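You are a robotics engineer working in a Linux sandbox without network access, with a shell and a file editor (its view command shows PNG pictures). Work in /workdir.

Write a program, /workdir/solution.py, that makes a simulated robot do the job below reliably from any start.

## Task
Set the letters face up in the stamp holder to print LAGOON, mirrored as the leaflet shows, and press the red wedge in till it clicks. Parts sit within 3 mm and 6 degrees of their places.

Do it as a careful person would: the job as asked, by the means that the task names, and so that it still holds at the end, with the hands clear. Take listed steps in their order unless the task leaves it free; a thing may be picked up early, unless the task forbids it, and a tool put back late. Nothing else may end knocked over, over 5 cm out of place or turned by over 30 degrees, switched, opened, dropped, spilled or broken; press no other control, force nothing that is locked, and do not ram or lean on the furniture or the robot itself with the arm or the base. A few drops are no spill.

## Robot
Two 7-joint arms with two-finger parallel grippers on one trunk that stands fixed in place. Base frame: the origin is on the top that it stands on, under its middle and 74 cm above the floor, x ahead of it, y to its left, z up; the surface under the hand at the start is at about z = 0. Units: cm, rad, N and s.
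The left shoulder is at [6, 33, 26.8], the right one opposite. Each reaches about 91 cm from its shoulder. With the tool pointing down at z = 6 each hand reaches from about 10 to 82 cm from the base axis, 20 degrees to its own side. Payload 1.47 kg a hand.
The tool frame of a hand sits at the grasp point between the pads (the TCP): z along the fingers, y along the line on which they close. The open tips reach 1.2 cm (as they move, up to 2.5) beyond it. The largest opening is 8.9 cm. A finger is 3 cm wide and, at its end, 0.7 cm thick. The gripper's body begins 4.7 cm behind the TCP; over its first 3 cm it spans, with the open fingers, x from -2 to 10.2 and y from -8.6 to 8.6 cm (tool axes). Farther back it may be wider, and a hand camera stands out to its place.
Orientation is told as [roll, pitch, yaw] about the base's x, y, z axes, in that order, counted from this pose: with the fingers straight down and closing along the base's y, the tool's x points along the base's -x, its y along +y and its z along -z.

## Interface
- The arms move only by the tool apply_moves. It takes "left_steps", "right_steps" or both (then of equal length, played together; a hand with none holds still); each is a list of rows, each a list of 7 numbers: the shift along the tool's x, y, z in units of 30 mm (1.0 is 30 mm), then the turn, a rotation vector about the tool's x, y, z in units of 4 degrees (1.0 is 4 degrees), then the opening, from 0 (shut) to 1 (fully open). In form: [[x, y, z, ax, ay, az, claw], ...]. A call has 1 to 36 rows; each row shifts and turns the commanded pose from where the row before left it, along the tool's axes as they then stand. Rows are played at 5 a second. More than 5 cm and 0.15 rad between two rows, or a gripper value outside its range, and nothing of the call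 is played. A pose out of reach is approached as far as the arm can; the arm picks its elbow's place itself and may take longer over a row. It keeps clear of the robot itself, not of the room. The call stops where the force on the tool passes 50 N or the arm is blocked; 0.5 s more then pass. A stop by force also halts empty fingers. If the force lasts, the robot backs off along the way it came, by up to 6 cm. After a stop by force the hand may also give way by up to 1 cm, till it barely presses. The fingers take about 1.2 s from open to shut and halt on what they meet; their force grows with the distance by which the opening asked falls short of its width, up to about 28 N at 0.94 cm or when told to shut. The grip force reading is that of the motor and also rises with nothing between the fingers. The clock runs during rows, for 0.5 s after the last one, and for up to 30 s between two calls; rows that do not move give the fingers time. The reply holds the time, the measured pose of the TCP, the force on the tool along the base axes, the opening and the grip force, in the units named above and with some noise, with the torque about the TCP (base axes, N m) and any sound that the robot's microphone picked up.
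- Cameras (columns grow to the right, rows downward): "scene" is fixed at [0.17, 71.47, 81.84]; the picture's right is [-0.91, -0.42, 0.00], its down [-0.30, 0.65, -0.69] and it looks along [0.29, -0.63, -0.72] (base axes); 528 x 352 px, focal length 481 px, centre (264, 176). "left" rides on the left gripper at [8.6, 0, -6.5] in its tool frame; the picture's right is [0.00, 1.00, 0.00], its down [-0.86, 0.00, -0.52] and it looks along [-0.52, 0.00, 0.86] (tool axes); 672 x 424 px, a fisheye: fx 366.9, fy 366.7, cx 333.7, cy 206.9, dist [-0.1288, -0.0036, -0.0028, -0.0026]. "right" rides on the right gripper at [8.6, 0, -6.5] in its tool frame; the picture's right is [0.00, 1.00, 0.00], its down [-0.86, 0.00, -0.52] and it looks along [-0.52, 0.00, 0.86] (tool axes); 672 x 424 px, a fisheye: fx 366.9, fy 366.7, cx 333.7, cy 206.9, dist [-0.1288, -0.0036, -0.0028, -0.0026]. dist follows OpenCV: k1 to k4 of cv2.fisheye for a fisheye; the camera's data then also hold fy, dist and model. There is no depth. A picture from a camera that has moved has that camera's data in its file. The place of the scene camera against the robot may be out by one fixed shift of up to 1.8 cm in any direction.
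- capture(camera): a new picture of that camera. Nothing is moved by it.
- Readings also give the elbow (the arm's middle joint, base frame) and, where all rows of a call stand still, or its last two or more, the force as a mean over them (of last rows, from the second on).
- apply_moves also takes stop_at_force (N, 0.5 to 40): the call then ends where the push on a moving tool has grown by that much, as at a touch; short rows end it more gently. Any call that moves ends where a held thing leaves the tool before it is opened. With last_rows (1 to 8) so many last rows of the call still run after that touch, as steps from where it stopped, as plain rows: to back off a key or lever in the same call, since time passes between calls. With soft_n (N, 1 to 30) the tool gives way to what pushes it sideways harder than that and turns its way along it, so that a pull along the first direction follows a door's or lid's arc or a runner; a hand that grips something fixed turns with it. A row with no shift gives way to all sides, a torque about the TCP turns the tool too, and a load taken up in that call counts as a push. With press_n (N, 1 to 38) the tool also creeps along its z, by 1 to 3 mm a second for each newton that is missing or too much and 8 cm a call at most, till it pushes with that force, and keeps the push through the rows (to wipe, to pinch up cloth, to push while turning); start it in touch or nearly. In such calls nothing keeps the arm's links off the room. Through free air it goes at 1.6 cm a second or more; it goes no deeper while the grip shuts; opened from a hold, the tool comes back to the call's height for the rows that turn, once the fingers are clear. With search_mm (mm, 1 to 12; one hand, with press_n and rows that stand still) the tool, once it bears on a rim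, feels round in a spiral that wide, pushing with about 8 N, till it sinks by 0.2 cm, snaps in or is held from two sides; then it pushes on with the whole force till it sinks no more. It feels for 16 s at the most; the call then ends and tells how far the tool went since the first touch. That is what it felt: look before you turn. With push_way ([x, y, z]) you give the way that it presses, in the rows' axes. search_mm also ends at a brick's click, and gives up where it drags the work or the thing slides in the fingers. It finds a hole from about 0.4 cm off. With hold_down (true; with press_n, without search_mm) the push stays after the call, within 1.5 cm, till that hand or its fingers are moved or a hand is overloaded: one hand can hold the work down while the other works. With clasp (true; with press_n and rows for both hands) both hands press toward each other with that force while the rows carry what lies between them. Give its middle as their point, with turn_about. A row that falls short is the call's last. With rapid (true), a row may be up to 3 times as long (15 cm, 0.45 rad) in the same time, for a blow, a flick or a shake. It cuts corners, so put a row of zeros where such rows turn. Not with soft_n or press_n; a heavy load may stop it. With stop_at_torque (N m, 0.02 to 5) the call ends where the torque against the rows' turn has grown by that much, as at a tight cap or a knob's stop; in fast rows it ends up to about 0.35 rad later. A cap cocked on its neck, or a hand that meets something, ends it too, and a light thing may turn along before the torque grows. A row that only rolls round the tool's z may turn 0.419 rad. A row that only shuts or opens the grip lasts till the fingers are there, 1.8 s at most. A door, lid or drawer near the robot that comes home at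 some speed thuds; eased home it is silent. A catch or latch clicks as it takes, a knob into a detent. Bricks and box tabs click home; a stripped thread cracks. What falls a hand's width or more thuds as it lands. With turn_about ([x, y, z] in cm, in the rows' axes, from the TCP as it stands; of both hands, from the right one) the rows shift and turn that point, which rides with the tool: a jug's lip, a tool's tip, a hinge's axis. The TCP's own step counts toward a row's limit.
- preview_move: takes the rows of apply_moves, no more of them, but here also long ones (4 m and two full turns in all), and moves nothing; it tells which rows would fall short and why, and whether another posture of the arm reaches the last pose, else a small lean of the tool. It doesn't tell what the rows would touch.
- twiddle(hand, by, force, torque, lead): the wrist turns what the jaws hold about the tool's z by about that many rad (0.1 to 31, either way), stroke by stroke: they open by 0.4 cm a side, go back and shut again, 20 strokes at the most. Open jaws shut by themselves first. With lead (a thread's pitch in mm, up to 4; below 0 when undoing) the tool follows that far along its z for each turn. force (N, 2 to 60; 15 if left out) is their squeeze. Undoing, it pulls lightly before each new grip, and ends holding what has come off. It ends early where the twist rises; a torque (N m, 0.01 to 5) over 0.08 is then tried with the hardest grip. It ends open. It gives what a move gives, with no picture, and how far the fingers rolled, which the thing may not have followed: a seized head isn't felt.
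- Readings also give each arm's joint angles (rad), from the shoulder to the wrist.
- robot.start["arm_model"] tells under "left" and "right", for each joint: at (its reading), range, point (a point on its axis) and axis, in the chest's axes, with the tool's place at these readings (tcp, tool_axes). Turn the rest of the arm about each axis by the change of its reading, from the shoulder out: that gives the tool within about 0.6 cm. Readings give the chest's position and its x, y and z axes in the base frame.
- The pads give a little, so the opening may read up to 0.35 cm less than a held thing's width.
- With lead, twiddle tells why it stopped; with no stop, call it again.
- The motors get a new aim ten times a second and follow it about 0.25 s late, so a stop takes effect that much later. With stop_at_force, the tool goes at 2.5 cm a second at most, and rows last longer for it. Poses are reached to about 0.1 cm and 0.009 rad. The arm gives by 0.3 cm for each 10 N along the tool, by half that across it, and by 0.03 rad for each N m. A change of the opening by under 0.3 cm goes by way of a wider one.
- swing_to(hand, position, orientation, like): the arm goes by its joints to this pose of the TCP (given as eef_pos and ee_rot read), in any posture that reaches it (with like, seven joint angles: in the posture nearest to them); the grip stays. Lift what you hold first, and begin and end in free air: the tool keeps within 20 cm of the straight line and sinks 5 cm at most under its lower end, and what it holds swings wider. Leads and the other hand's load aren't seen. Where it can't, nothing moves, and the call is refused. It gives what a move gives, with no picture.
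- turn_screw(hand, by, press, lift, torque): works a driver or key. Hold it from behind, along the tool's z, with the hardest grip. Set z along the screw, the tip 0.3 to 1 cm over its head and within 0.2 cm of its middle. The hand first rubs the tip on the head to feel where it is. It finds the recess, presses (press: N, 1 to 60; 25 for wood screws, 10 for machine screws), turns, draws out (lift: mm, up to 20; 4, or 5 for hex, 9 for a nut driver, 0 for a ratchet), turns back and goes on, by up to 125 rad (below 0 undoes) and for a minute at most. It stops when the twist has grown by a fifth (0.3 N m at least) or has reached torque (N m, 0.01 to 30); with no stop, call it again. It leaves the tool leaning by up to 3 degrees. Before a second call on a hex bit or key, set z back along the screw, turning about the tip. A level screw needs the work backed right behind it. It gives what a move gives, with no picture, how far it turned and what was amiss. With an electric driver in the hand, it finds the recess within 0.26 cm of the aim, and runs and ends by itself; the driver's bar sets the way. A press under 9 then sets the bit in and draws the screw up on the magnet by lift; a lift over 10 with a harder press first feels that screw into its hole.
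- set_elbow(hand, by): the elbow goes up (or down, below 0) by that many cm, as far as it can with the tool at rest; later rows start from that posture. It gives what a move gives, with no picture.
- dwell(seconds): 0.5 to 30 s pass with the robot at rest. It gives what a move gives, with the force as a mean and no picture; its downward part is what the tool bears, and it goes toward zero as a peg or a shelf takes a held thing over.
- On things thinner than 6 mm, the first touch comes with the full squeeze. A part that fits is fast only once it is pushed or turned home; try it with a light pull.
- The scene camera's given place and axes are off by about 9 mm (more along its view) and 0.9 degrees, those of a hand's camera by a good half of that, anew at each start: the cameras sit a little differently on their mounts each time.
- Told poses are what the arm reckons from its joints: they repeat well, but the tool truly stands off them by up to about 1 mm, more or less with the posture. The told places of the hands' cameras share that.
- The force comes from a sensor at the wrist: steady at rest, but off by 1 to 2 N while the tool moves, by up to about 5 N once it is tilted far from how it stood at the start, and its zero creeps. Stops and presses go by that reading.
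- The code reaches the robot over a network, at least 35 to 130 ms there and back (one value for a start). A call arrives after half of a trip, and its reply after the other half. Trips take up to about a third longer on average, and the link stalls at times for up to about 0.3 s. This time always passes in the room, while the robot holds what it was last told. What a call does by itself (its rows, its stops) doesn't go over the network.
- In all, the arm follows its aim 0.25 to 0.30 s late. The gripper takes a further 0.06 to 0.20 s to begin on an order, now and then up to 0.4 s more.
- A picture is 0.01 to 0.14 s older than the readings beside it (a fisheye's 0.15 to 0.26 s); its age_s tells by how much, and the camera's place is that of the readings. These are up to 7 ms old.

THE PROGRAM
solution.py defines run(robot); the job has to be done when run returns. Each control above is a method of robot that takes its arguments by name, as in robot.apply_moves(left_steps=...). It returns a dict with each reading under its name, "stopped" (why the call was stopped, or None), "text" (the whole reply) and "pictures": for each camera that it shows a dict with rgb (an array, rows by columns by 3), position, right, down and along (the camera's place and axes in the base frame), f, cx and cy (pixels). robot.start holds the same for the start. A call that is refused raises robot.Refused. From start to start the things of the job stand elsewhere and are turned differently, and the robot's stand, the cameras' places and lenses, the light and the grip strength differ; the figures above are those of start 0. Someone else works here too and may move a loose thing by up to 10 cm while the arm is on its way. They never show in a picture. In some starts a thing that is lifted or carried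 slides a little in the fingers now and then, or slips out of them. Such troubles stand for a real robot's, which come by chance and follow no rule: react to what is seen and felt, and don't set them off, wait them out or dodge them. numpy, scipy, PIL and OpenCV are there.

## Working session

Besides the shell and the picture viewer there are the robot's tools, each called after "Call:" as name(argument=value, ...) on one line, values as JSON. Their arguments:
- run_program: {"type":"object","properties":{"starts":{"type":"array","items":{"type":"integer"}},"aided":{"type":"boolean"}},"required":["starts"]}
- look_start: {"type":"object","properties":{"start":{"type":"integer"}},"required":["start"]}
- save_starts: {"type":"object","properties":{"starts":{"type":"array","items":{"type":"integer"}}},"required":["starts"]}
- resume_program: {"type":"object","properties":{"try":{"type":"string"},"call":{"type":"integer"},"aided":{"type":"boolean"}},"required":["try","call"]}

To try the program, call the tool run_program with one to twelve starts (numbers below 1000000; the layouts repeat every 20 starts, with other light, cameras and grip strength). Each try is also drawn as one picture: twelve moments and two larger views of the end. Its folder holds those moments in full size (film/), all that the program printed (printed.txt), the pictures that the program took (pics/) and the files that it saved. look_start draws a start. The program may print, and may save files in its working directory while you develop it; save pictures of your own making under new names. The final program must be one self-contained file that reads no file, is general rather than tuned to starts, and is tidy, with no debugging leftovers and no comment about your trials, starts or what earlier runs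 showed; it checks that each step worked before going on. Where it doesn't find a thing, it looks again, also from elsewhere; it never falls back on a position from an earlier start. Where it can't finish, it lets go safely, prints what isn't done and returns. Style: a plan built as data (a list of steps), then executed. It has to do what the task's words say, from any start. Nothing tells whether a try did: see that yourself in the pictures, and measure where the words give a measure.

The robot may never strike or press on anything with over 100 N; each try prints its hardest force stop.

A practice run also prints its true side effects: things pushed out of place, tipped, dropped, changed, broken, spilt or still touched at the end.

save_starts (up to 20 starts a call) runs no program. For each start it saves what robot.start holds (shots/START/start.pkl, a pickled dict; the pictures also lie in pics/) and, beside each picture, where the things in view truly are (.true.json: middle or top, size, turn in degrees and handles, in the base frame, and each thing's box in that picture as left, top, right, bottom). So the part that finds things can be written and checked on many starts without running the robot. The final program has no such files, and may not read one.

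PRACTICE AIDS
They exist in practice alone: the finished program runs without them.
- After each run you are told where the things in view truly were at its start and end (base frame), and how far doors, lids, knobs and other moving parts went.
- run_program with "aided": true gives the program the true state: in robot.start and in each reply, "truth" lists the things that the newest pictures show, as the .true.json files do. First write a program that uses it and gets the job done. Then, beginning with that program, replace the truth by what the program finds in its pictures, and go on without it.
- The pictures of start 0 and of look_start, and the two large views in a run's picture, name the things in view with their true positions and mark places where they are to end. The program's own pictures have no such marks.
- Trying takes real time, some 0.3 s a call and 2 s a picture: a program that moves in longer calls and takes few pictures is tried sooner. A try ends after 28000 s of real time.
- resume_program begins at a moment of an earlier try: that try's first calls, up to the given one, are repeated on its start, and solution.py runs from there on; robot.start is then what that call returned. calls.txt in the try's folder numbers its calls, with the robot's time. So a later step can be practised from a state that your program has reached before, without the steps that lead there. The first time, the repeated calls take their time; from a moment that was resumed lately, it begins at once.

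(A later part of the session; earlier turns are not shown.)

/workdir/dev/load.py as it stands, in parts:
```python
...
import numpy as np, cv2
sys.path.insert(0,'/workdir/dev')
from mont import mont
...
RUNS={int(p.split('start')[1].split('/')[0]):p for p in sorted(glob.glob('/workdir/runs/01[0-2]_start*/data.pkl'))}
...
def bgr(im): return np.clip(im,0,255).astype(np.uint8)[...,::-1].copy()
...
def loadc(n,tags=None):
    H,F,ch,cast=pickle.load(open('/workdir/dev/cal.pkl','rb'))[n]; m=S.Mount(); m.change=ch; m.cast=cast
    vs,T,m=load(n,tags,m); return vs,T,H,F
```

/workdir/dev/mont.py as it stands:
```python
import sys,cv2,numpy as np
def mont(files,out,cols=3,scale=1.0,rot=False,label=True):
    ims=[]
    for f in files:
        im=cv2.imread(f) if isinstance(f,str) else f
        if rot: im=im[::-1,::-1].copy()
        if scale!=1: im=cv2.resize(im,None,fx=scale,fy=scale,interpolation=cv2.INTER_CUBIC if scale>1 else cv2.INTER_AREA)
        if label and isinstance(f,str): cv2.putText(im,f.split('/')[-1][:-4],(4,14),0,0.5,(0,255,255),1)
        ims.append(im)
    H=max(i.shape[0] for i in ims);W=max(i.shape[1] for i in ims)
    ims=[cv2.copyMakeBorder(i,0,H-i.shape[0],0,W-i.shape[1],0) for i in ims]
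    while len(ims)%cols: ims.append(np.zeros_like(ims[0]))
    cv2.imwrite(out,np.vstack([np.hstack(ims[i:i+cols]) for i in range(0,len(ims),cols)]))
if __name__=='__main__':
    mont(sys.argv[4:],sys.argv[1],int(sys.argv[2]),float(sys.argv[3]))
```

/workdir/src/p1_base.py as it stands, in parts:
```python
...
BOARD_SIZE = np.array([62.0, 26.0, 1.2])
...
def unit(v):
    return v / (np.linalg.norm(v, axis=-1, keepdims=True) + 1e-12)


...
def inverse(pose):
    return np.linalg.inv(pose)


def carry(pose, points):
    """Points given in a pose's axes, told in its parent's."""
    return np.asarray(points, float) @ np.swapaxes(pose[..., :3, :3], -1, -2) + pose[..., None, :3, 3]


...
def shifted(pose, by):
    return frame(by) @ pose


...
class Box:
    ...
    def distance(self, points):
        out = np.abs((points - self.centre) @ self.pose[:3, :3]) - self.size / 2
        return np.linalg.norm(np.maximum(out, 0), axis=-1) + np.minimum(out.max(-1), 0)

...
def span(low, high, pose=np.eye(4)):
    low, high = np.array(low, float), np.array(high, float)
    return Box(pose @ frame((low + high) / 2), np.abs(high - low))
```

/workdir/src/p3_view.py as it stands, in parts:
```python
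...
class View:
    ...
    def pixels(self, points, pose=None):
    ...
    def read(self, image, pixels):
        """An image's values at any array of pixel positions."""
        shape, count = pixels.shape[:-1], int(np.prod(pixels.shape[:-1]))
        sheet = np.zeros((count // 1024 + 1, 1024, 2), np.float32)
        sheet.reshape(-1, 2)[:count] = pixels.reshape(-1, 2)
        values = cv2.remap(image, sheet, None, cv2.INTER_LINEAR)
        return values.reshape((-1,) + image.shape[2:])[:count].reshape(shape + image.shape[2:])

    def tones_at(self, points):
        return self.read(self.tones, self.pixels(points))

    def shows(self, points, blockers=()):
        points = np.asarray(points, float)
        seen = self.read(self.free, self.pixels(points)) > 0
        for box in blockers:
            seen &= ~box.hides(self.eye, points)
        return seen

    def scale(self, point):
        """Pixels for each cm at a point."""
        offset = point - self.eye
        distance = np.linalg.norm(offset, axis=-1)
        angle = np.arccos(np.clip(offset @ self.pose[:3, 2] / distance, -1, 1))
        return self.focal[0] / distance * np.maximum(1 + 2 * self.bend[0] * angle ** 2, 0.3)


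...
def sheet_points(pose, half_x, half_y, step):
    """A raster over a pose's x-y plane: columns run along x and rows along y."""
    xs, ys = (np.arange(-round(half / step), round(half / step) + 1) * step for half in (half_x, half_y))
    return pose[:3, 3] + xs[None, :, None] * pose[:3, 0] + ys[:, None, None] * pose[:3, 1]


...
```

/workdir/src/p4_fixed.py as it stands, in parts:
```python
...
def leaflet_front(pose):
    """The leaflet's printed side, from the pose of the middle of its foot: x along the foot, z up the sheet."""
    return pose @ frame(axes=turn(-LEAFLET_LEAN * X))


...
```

View /workdir/m.png

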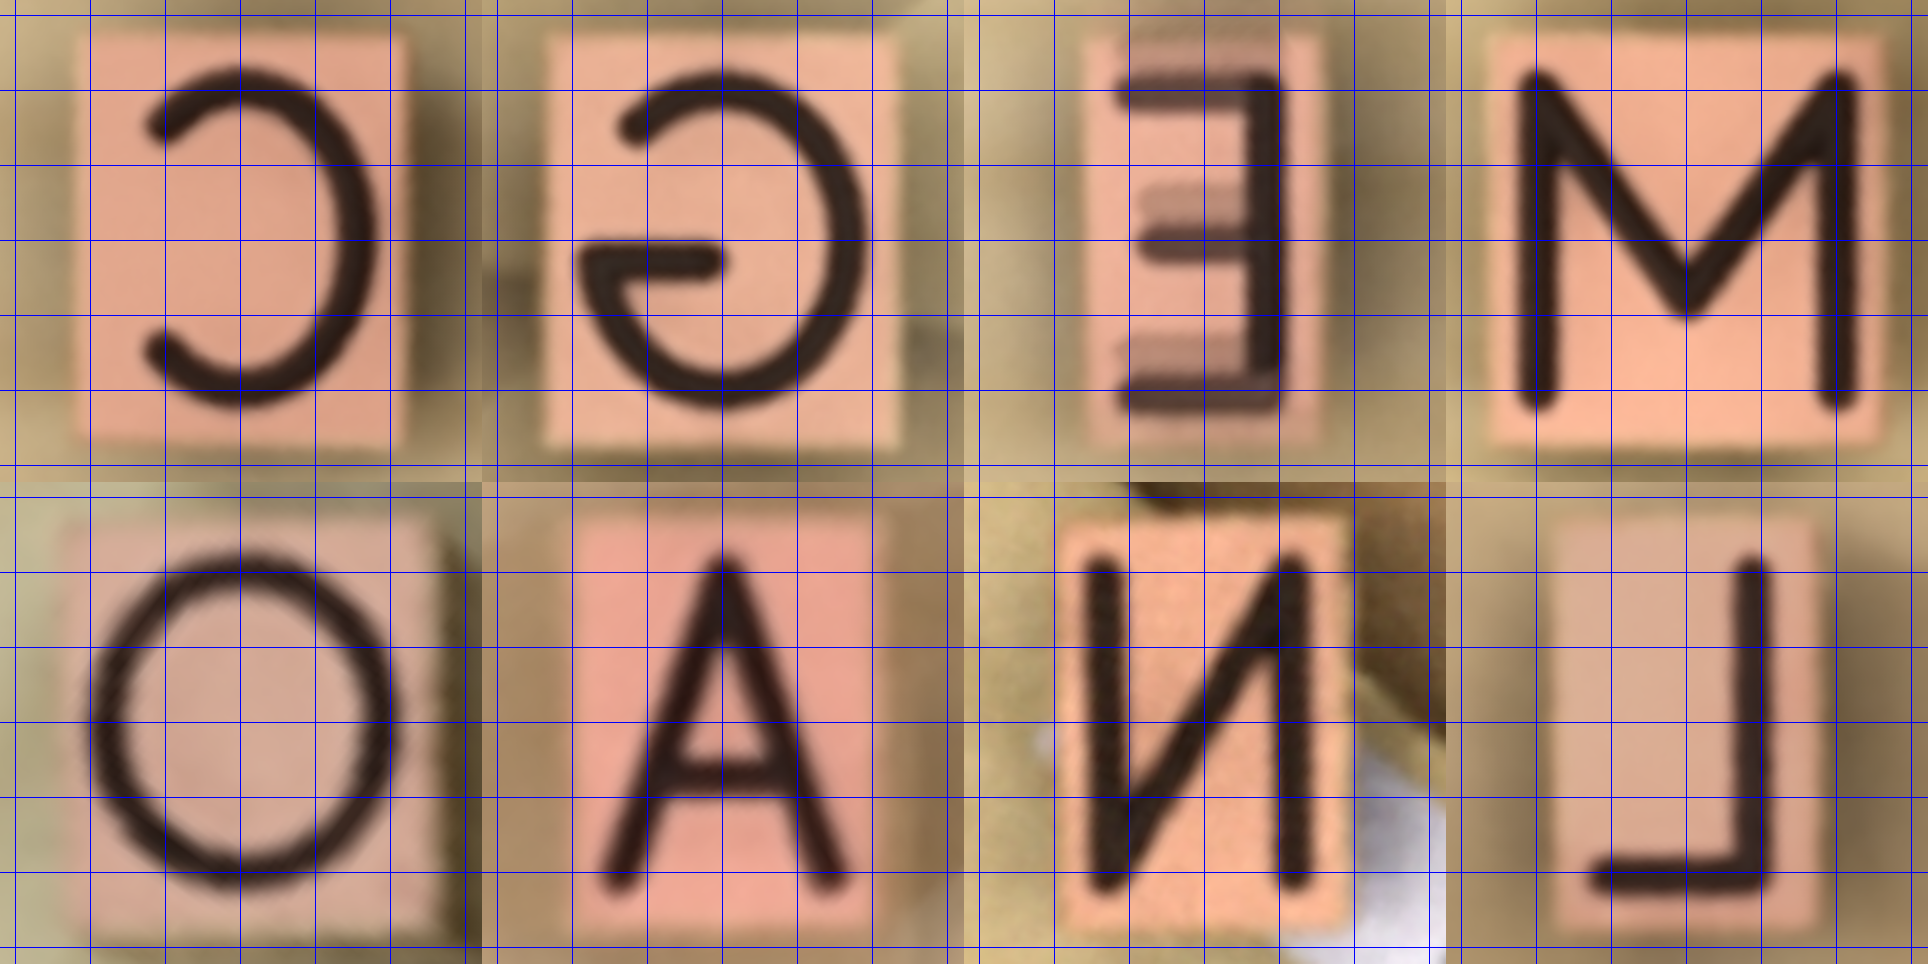

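```bash
cd /workdir && cat > dev/t9.py <<'E'
import sys; sys.path.insert(0,'/workdir/dev')
from load import *
ims=[]
for n in map(int,sys.argv[1:]):
    vs,T,H,F=loadc(n,('top','side'))
    groups={}
    for v in vs: groups.setdefault(v.tag.split(' ',1)[1],[]).append(v)
    for g,L in groups.items():
        if len(L)<3: continue
        row=[]
        for v in L:
            t=min((t for t in v.truth if t['name']==g.split(' ',1)[1]),key=lambda t:(t['tilt']==0,np.linalg.norm(v.eye-t['centre'])))
            p=v.pixels(np.array(t['centre'])); im=cv2.resize(cv2.getRectSubPix(bgr(v.rgb),(120,120),tuple(map(float,p))),None,fx=3,fy=3,interpolation=cv2.INTER_CUBIC)
            cv2.putText(im,'%d %s %s %d'%(n,v.tag.split()[0],t['name'][:8],t['tilt']),(4,16),0,.55,(0,255,255),1); row.append(im)
        ims+=row+[np.zeros_like(row[0])]*(5-len(row))
mont(ims,'m.png',5,1)
E
python3 dev/t9.py 1 3 5 6
```

```text
(no output)
```

View /workdir/m.png

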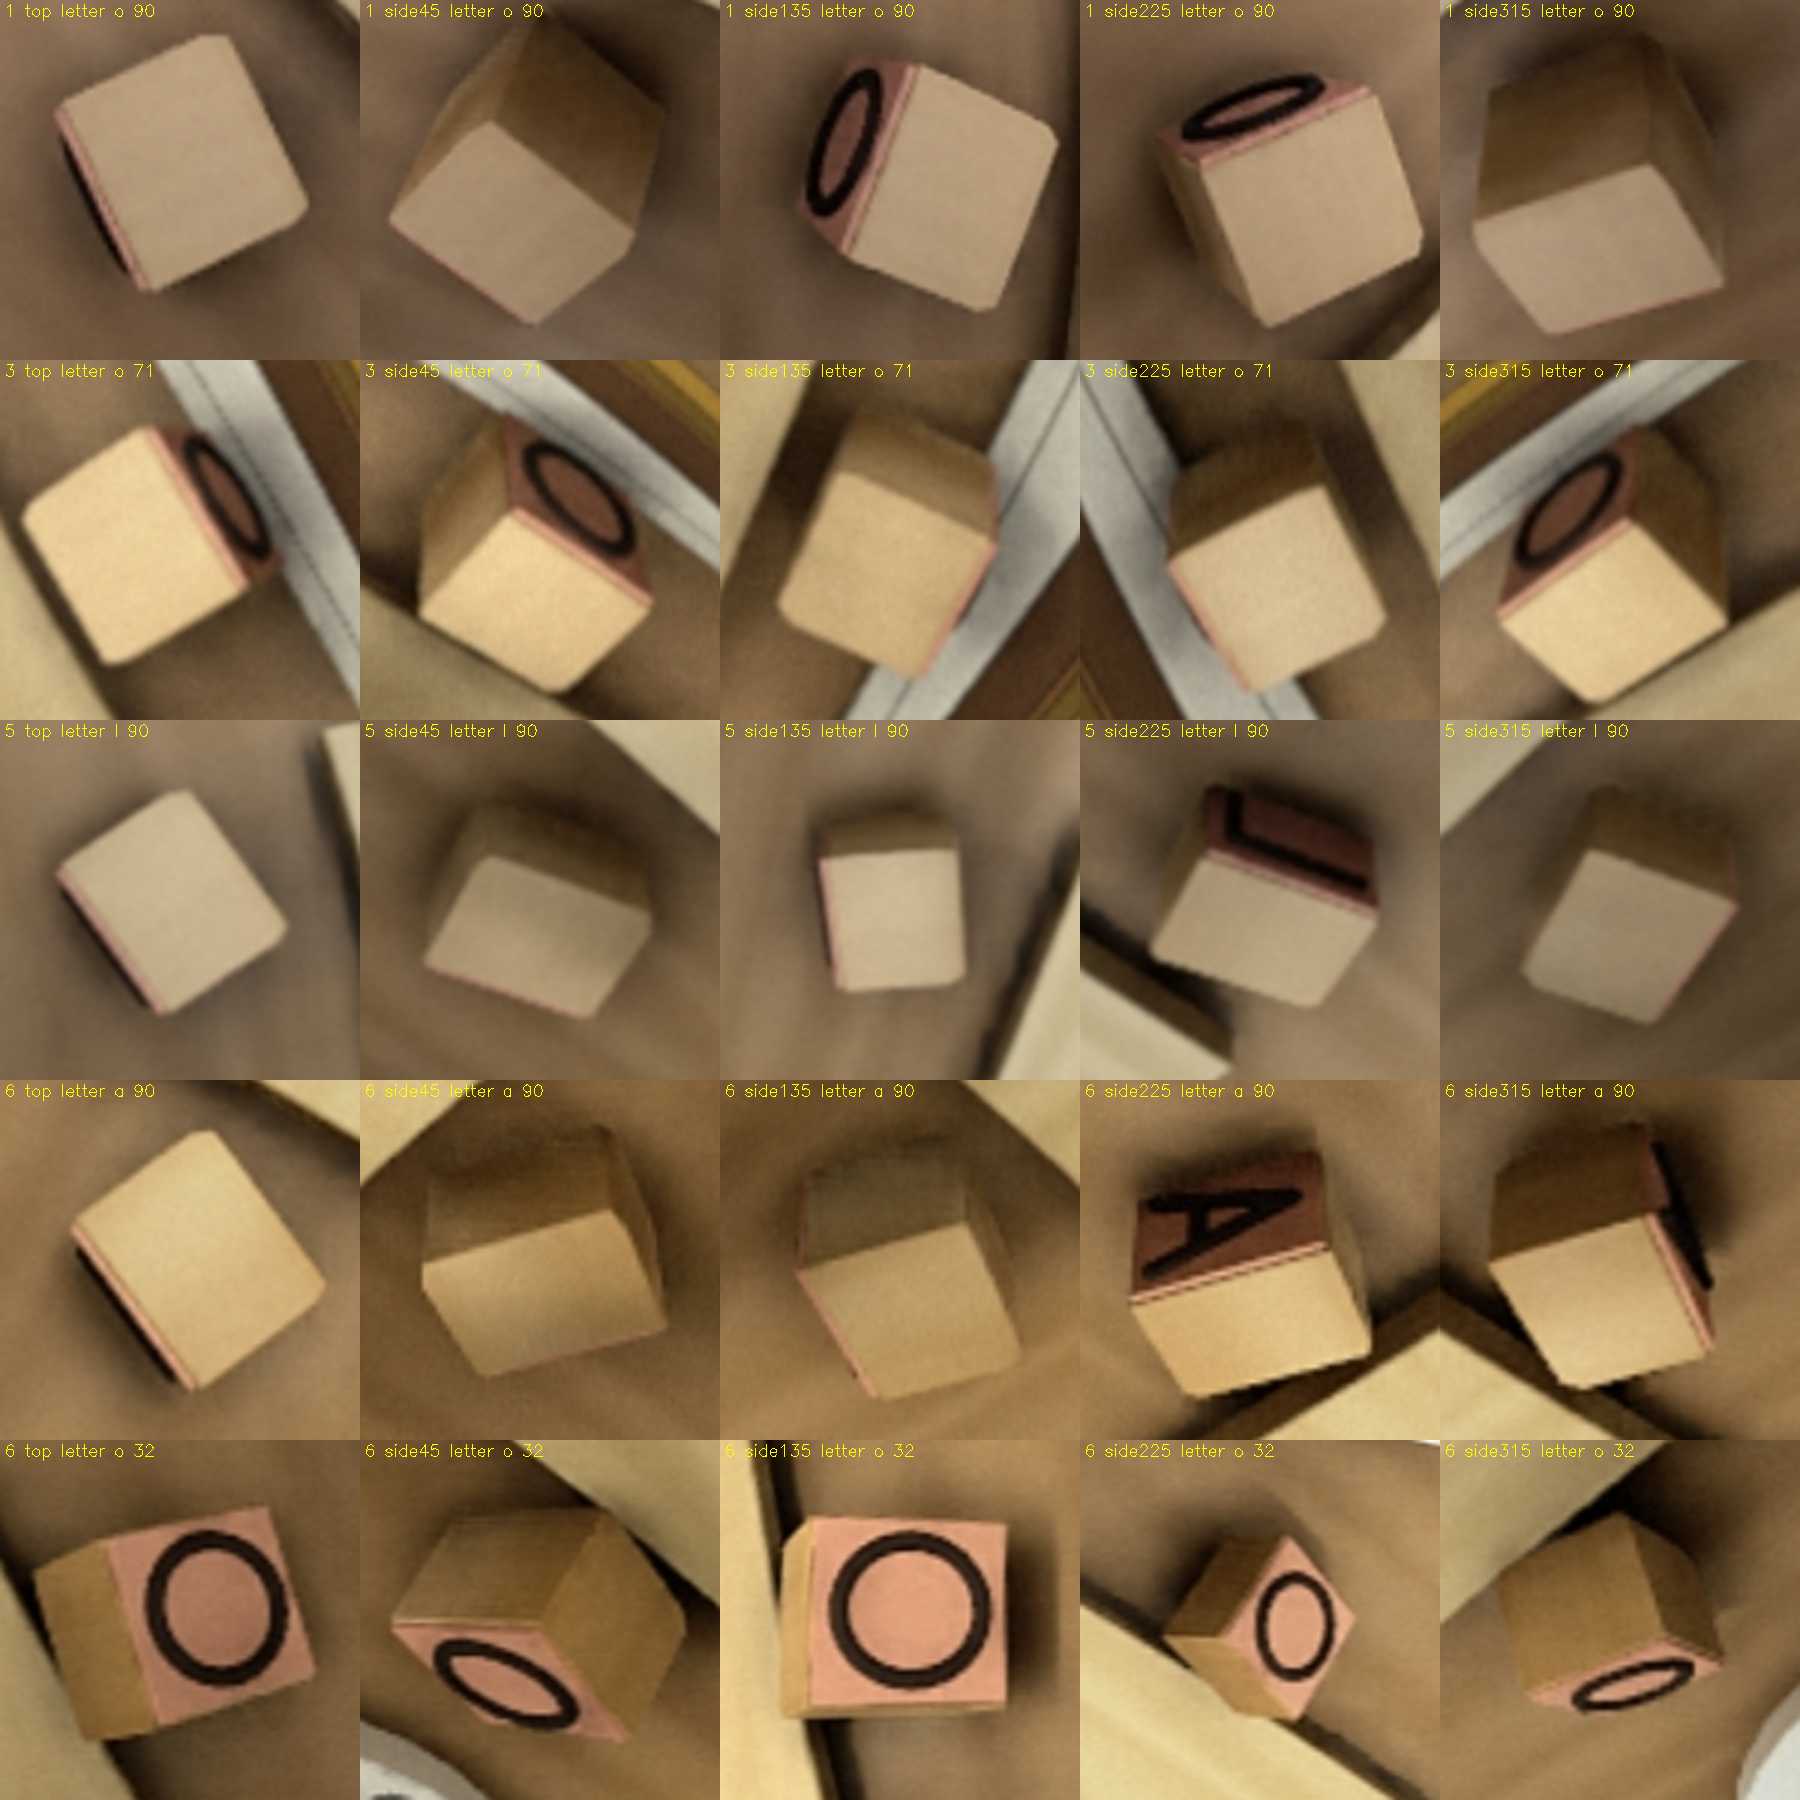

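```bash
cd /workdir && cat > dev/t10.py <<'E'
import sys; sys.path.insert(0,'/workdir/dev')
from load import *
from S import *
def masked_mean(image, mask, sigma):
    small=lambda a: cv2.resize(cv2.GaussianBlur(cv2.resize(a,None,fx=.25,fy=.25,interpolation=cv2.INTER_AREA),(0,0),sigma/4),a.shape[1::-1])
    w=mask.astype(np.float32)
    return small(image*w[...,None])/(small(w)[...,None]+1e-4)
def oddness(views,H,screens):
    step=.25
    sheet=sheet_points(shifted(H,1.2*Z),46,28,step); local=sheet_points(np.eye(4),46,28,step)
    edge=(np.abs(local[...,:2])-BOARD_SIZE[:2]/2).max(-1)
    total=0; weight=0
    for v in views:
        t=v.tones_at(sheet)
        seen=v.shows(sheet,screens)&(np.abs(edge)>.25)
        board=span((-31,-13,0),(31,13,1.2),H)
        below=v.eye+(sheet-v.eye)*v.eye[2]/(v.eye[2]-1.2)
        seen&=(edge<0)|(board.distance(below)>.3)
        warm=(t[...,1]+t[...,2]>.2)&(t[...,0]>3.3)
        odd=np.zeros(seen.shape,np.float32)
        for _ in range(2):
            back=np.where((edge<0)[...,None],*[masked_mean(t,seen&warm&side&(odd<.7),2.5/step) for side in (edge<0,edge>0)])
            d=(t-back)/[.3,.09,.2]; d[...,1:]=np.maximum(d[...,1:],0)
            odd=(np.minimum(np.linalg.norm(d,axis=-1),1)*warm).astype(np.float32)
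        lifted=np.where((edge<0)[...,None],v.eye+(sheet-v.eye)*(v.eye[2]-1.2)/(v.eye[2]-2.6),sheet)
        at=(carry(inverse(H),lifted.reshape(-1,3)).reshape(sheet.shape)[...,:2]-local[0,0,:2])/step
        w=v.read(seen.astype(np.float32),at)*np.maximum(v.scale(sheet)*unit(v.eye-sheet)[...,2]-4,0)**2
        total=total+w*v.read(odd,at)**2; weight=weight+w
    blur=lambda a:cv2.GaussianBlur(a.astype(np.float32),(0,0),.6/step)
    return blur(total)/(blur(weight)+2),blur(weight),sheet
ims=[]
for n in RUNS:
    vs,T,H,F=loadc(n,('over','cal','survey')); t0=time.time()
    scr=[span((-21.5,-.3,-1),(21.5,1,28.5),leaflet_front(F)),span((-21.5,0,0),(21.5,20,3),F),span((-9.6,-3.1,0),(9.6,3.1,2.2),H),span((-8.9,-2.4,0),(8.9,2.4,4.1),H)]
    o,w,sheet=oddness([v for v in vs if v.tag!='cal'],H,scr)
    pk=(o==cv2.dilate(o,np.ones((9,9),np.uint8)))&(o>.25)
    P=[t for t in T if 'block' in t['name'] or 'wedge' in t['name']]; res=[]; fal=[]
    for p,val in zip(sheet[pk],o[pk]):
        d=[np.linalg.norm(p[:2]-t['centre'][:2]) for t in P]
        if min(d)<1.6: res.append('%.2f(%.1f%s)'%(val,min(d),'T' if P[np.argmin(d)]['tilt'] else ''))
        else: fal.append('%.2f%s'%(val,p[:2].round()))
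    print(n,len(res),len(P),' '.join(res),'FALSE',' '.join(fal),'t%.1f'%(time.time()-t0))
    ims.append(np.dstack([np.clip(o*255,0,255),np.clip(o*255,0,255),np.where(w<5,120,np.clip(o*255,0,255))]).astype(np.uint8)[::-1])
mont(ims,'m.png',3,1.7)
E
python3 dev/t10.py
```

```text
1 10 10 0.93(0.3T) 0.89(0.1) 0.97(0.1) 0.98(0.3) 0.98(0.3) 0.96(0.2) 0.95(0.2) 0.95(0.1) 0.97(0.5) 0.96(0.4) FALSE 0.85[ 5. -3.] 0.37[  8. -39.] 0.69[12. 29.] 0.50[ 11. -37.] 0.32[ 12. -29.] 0.35[13. 33.] 0.36[ 13. -33.] 0.91[18. -3.] 0.52[19. 15.] 0.46[19.  7.] 0.46[19.  4.] 0.58[ 21. -33.] 0.57[ 23. -33.] 0.53[ 28. -33.] 0.37[29. -3.] 0.27[29. -9.] 0.53[ 31. -33.] 0.25[32. 29.] 0.67[ 32. -11.] 0.50[ 34. -33.] 0.50[ 37. -33.] 0.49[ 39. -33.] 0.48[ 41. -33.] 0.28[49. 23.] 0.33[ 49. -13.] 0.86[ 53. -17.] 0.61[ 58. -17.] t0.4
11 10 10 0.90(0.3) 0.87(0.6) 0.89(0.6) 0.94(0.3) 0.98(0.4) 0.97(0.3) 0.94(0.4T) 0.94(0.5) 0.92(0.4T) 0.96(0.4) FALSE 0.69[ 5. -4.] 0.62[5. 0.] 0.43[  7. -40.] 0.31[ 10. -27.] 0.63[ 11. -38.] 0.45[11. 17.] 0.26[ 11. -29.] 0.40[ 13. -34.] 0.29[18. -0.] 0.26[ 18. -13.] 0.33[ 18. -50.] 0.42[ 23. -53.] 0.37[ 25. -53.] 0.33[ 31. -53.] 0.38[ 32. -31.] 0.32[ 37. -53.] 0.85[ 49. -40.] 0.39[50.  2.] 0.58[ 56. -40.] 0.49[ 60. -41.] t0.4
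13 10 10 0.96(0.2T) 0.98(0.3) 0.97(0.3) 0.97(0.3) 0.94(0.4) 0.95(0.3) 0.95(0.5) 0.95(0.2) 0.94(0.3) 0.96(0.4) FALSE 0.51[ 9. 27.] 0.50[  9. -39.] 0.45[ 11. -38.] 0.52[11. 28.] 0.33[11. 14.] 0.53[ 12. -28.] 0.28[ 13. -35.] 0.25[23. -7.] 0.30[ 23. -36.] 0.42[ 26. -38.] 0.42[ 28. -38.] 0.37[ 33. -39.] 0.37[ 36. -38.] 0.43[ 37. -16.] 0.34[ 38. -38.] 0.41[53. 14.] 0.85[ 55. -28.] 0.65[ 62. -28.] 0.64[ 65. -28.] t0.4
14 10 10 0.90(0.2) 0.98(0.3) 0.93(0.2) 0.98(0.4) 0.95(0.4) 0.98(0.2) 0.96(0.3) 0.97(0.4) 0.94(0.4) 0.91(0.6T) FALSE 0.48[-1. -6.] 0.75[-1. 30.] 0.63[ 1. -6.] 0.44[ 2. 25.] 0.36[  5. -40.] 0.33[ 5. -2.] 0.82[ 7. 25.] 0.39[  7. -40.] 0.52[  9. -39.] 0.50[ 11. -38.] 0.56[12. 28.] 0.56[13.  2.] 0.56[13. -2.] 0.38[14. 21.] 0.41[14. 12.] 0.41[14.  9.] 0.47[14. -7.] 0.55[ 14. -13.] 0.42[ 19. -38.] 0.43[ 20. -38.] 0.44[ 22. -38.] 0.29[ 24. -14.] 0.40[24. -0.] 0.44[ 26. -38.] 0.41[ 28. -38.] 0.42[ 32. -38.] 0.38[ 34. -38.] 0.36[ 36. -38.] 0.32[ 42. -15.] 0.31[ 42. -18.] 0.27[43. 13.] 0.87[ 45. -28.] 0.43[46. 14.] 0.61[ 52. -28.] t0.4
17 10 10 0.96(0.3T) 0.87(0.4) 0.95(0.2) 0.97(0.4) 0.98(0.4) 0.94(0.5) 0.93(0.6) 0.97(0.5) 0.96(0.3) 0.95(0.6) FALSE 0.52[ -0. -37.] 0.75[ 1. -5.] 0.33[ 2. 25.] 0.66[4. 4.] 0.63[4. 2.] 0.67[  5. -40.] 0.30[ 5. -1.] 0.34[ 5. 23.] 0.54[ 7. 26.] 0.33[  9. -39.] 0.40[ 11. -38.] 0.31[11. 29.] 0.31[ 13. -17.] 0.33[ 14. -46.] 0.39[ 19. -48.] 0.40[ 20. -48.] 0.28[22. 14.] 0.36[ 22. -48.] 0.27[ 24. -24.] 0.36[ 26. -48.] 0.34[ 28. -48.] 0.32[ 32. -48.] 0.30[ 34. -48.] 0.31[ 36. -48.] 0.85[ 44. -34.] 0.49[45.  8.] 0.43[ 55. -35.] t0.4
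18 10 10 0.94(0.4T) 0.89(0.8) 0.96(0.2) 0.98(0.3) 0.98(0.5) 0.97(0.5) 0.96(0.5) 0.85(0.9T) 0.98(0.2) 0.94(0.1) FALSE 0.60[ 9. 27.] 0.52[  9. -39.] 0.52[ 10. -38.] 0.59[11. 28.] 0.43[ 12. -28.] 0.29[13. 16.] 0.48[ 13. -35.] 0.30[ 13. -23.] 0.29[23. 15.] 0.30[23. -7.] 0.42[ 23. -36.] 0.59[ 26. -38.] 0.58[ 28. -38.] 0.55[ 31. -38.] 0.56[ 32. -38.] 0.56[ 36. -38.] 0.71[ 36. -16.] 0.53[ 38. -38.] 0.52[ 42. -38.] 0.53[ 46. -39.] 0.41[55. 14.] 0.88[ 56. -29.] 0.83[ 58. -29.] 0.74[ 62. -29.] t0.4
19 10 10 0.96(0.0) 0.96(0.1) 0.97(0.4) 0.97(0.3) 0.98(0.3) 0.95(0.4) 0.95(0.2) 0.93(0.4) 0.94(0.3) 0.94(0.4T) FALSE 0.67[ 4. -4.] 0.39[  4. -40.] 0.45[  6. -40.] 0.29[ 11. -28.] 0.50[ 12. -37.] 0.79[12. 28.] 0.30[ 12. -30.] 0.29[19. 10.] 0.41[19. -0.] 0.27[ 19. -12.] 0.43[ 21. -43.] 0.44[ 24. -43.] 0.37[ 28. -43.] 0.25[29. -4.] 0.34[ 39. -43.] 0.37[ 41. -43.] 0.28[48. -1.] 0.45[51.  9.] 0.85[ 51. -34.] 0.26[53.  9.] 0.81[ 54. -34.] 0.67[ 57. -34.] 0.60[ 60. -34.] t0.4
3 10 10 0.95(0.2) 0.94(0.2) 0.96(0.4) 0.98(0.2) 0.94(0.2) 0.97(0.3) 0.95(0.3) 0.97(0.1) 0.93(0.1) 0.90(0.6T) FALSE 0.65[ 5. -3.] 0.45[  7. -40.] 0.30[ 10. -27.] 0.61[ 11. -38.] 0.34[ 13. -34.] 0.33[ 18. -22.] 0.29[ 19. -44.] 0.39[ 19. -48.] 0.43[ 19. -51.] 0.38[ 21. -53.] 0.41[ 23. -53.] 0.39[ 25. -53.] 0.38[ 27. -53.] 0.26[ 29. -29.] 0.38[ 31. -53.] 0.38[ 31. -31.] 0.38[ 33. -53.] 0.38[ 37. -53.] 0.39[ 39. -53.] 0.41[ 41. -53.] 0.28[48. -3.] 0.40[51. -1.] 0.86[ 51. -44.] 0.64[ 57. -44.] t0.4
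5 10 10 0.93(0.3T) 0.93(0.2) 0.97(0.5) 0.97(0.4) 0.97(0.5) 0.95(0.5) 0.96(0.3) 0.89(0.4) 0.96(0.4) 0.90(0.2) FALSE 0.51[  9. -39.] 0.46[ 9. 26.] 0.53[ 10. -38.] 0.46[11. 28.] 0.27[ 12. -29.] 0.38[12. 15.] 0.46[ 13. -35.] 0.42[ 24. -41.] 0.35[ 27. -43.] 0.36[ 28. -43.] 0.41[ 33. -43.] 0.39[ 36. -43.] 0.63[ 37. -21.] 0.35[ 42. -43.] 0.32[ 44. -43.] 0.36[ 46. -43.] 0.42[55.  7.] 0.82[ 56. -35.] 0.82[ 58. -35.] 0.54[ 64. -35.] t0.4
6 10 10 0.91(0.6T) 0.97(0.1) 0.97(0.2) 0.94(0.1) 0.97(0.2) 0.96(0.2) 0.95(0.3) 0.94(0.0T) 0.94(0.1) 0.94(0.1) FALSE 0.76[ 4. -4.] 0.26[  5. -36.] 0.50[  6. -40.] 0.38[  9. -39.] 0.26[ 11. -28.] 0.39[ 12. -37.] 0.69[12. 28.] 0.26[13. -2.] 0.33[19. -4.] 0.27[ 19. -40.] 0.39[ 23. -43.] 0.27[35. -4.] 0.26[ 42. -43.] 0.45[49. 14.] 0.82[ 50. -29.] 0.35[51. 14.] 0.26[53. 14.] 0.47[ 60. -29.] t0.4
7 10 10 0.98(0.2) 0.97(0.5) 0.96(0.3) 0.96(0.6) 0.97(0.5) 0.89(0.3T) 0.95(0.7) 0.97(0.4) 0.97(0.2) 0.95(0.2T) FALSE 0.53[  9. -39.] 0.61[ 11. -38.] 0.49[11. 28.] 0.32[ 12. -29.] 0.29[12. 13.] 0.44[ 24. -41.] 0.44[ 26. -43.] 0.41[ 30. -43.] 0.41[ 33. -43.] 0.40[ 35. -43.] 0.40[ 36. -43.] 0.71[ 37. -21.] 0.92[37. 20.] 0.41[ 38. -43.] 0.41[ 42. -43.] 0.44[ 46. -43.] 0.83[ 57. -31.] 0.63[ 65. -31.] t0.4
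8 10 10 0.85(0.8T) 0.97(0.4) 0.98(0.5) 0.95(0.5) 0.96(0.3) 0.95(0.3) 0.98(0.5) 0.94(0.6) 0.96(0.2) 0.91(1.4T) FALSE 0.36[4. 4.] 0.76[ 4. -4.] 0.30[  3. -39.] 0.39[  6. -40.] 0.25[ 11. -28.] 0.62[ 11. -38.] 0.71[12. 28.] 0.90[18. 12.] 0.65[18. 17.] 0.54[18.  8.] 0.46[18.  1.] 0.48[18. -2.] 0.45[ 18. -17.] 0.49[ 18. -11.] 0.45[ 23. -43.] 0.43[ 25. -43.] 0.44[ 27. -43.] 0.36[ 29. -18.] 0.31[29. -4.] 0.43[ 31. -43.] 0.58[ 32. -21.] 0.25[33. 34.] 0.41[ 33. -43.] 0.29[34. -4.] 0.88[ 51. -34.] 0.64[ 57. -34.] 0.57[ 60. -34.] t0.4
```

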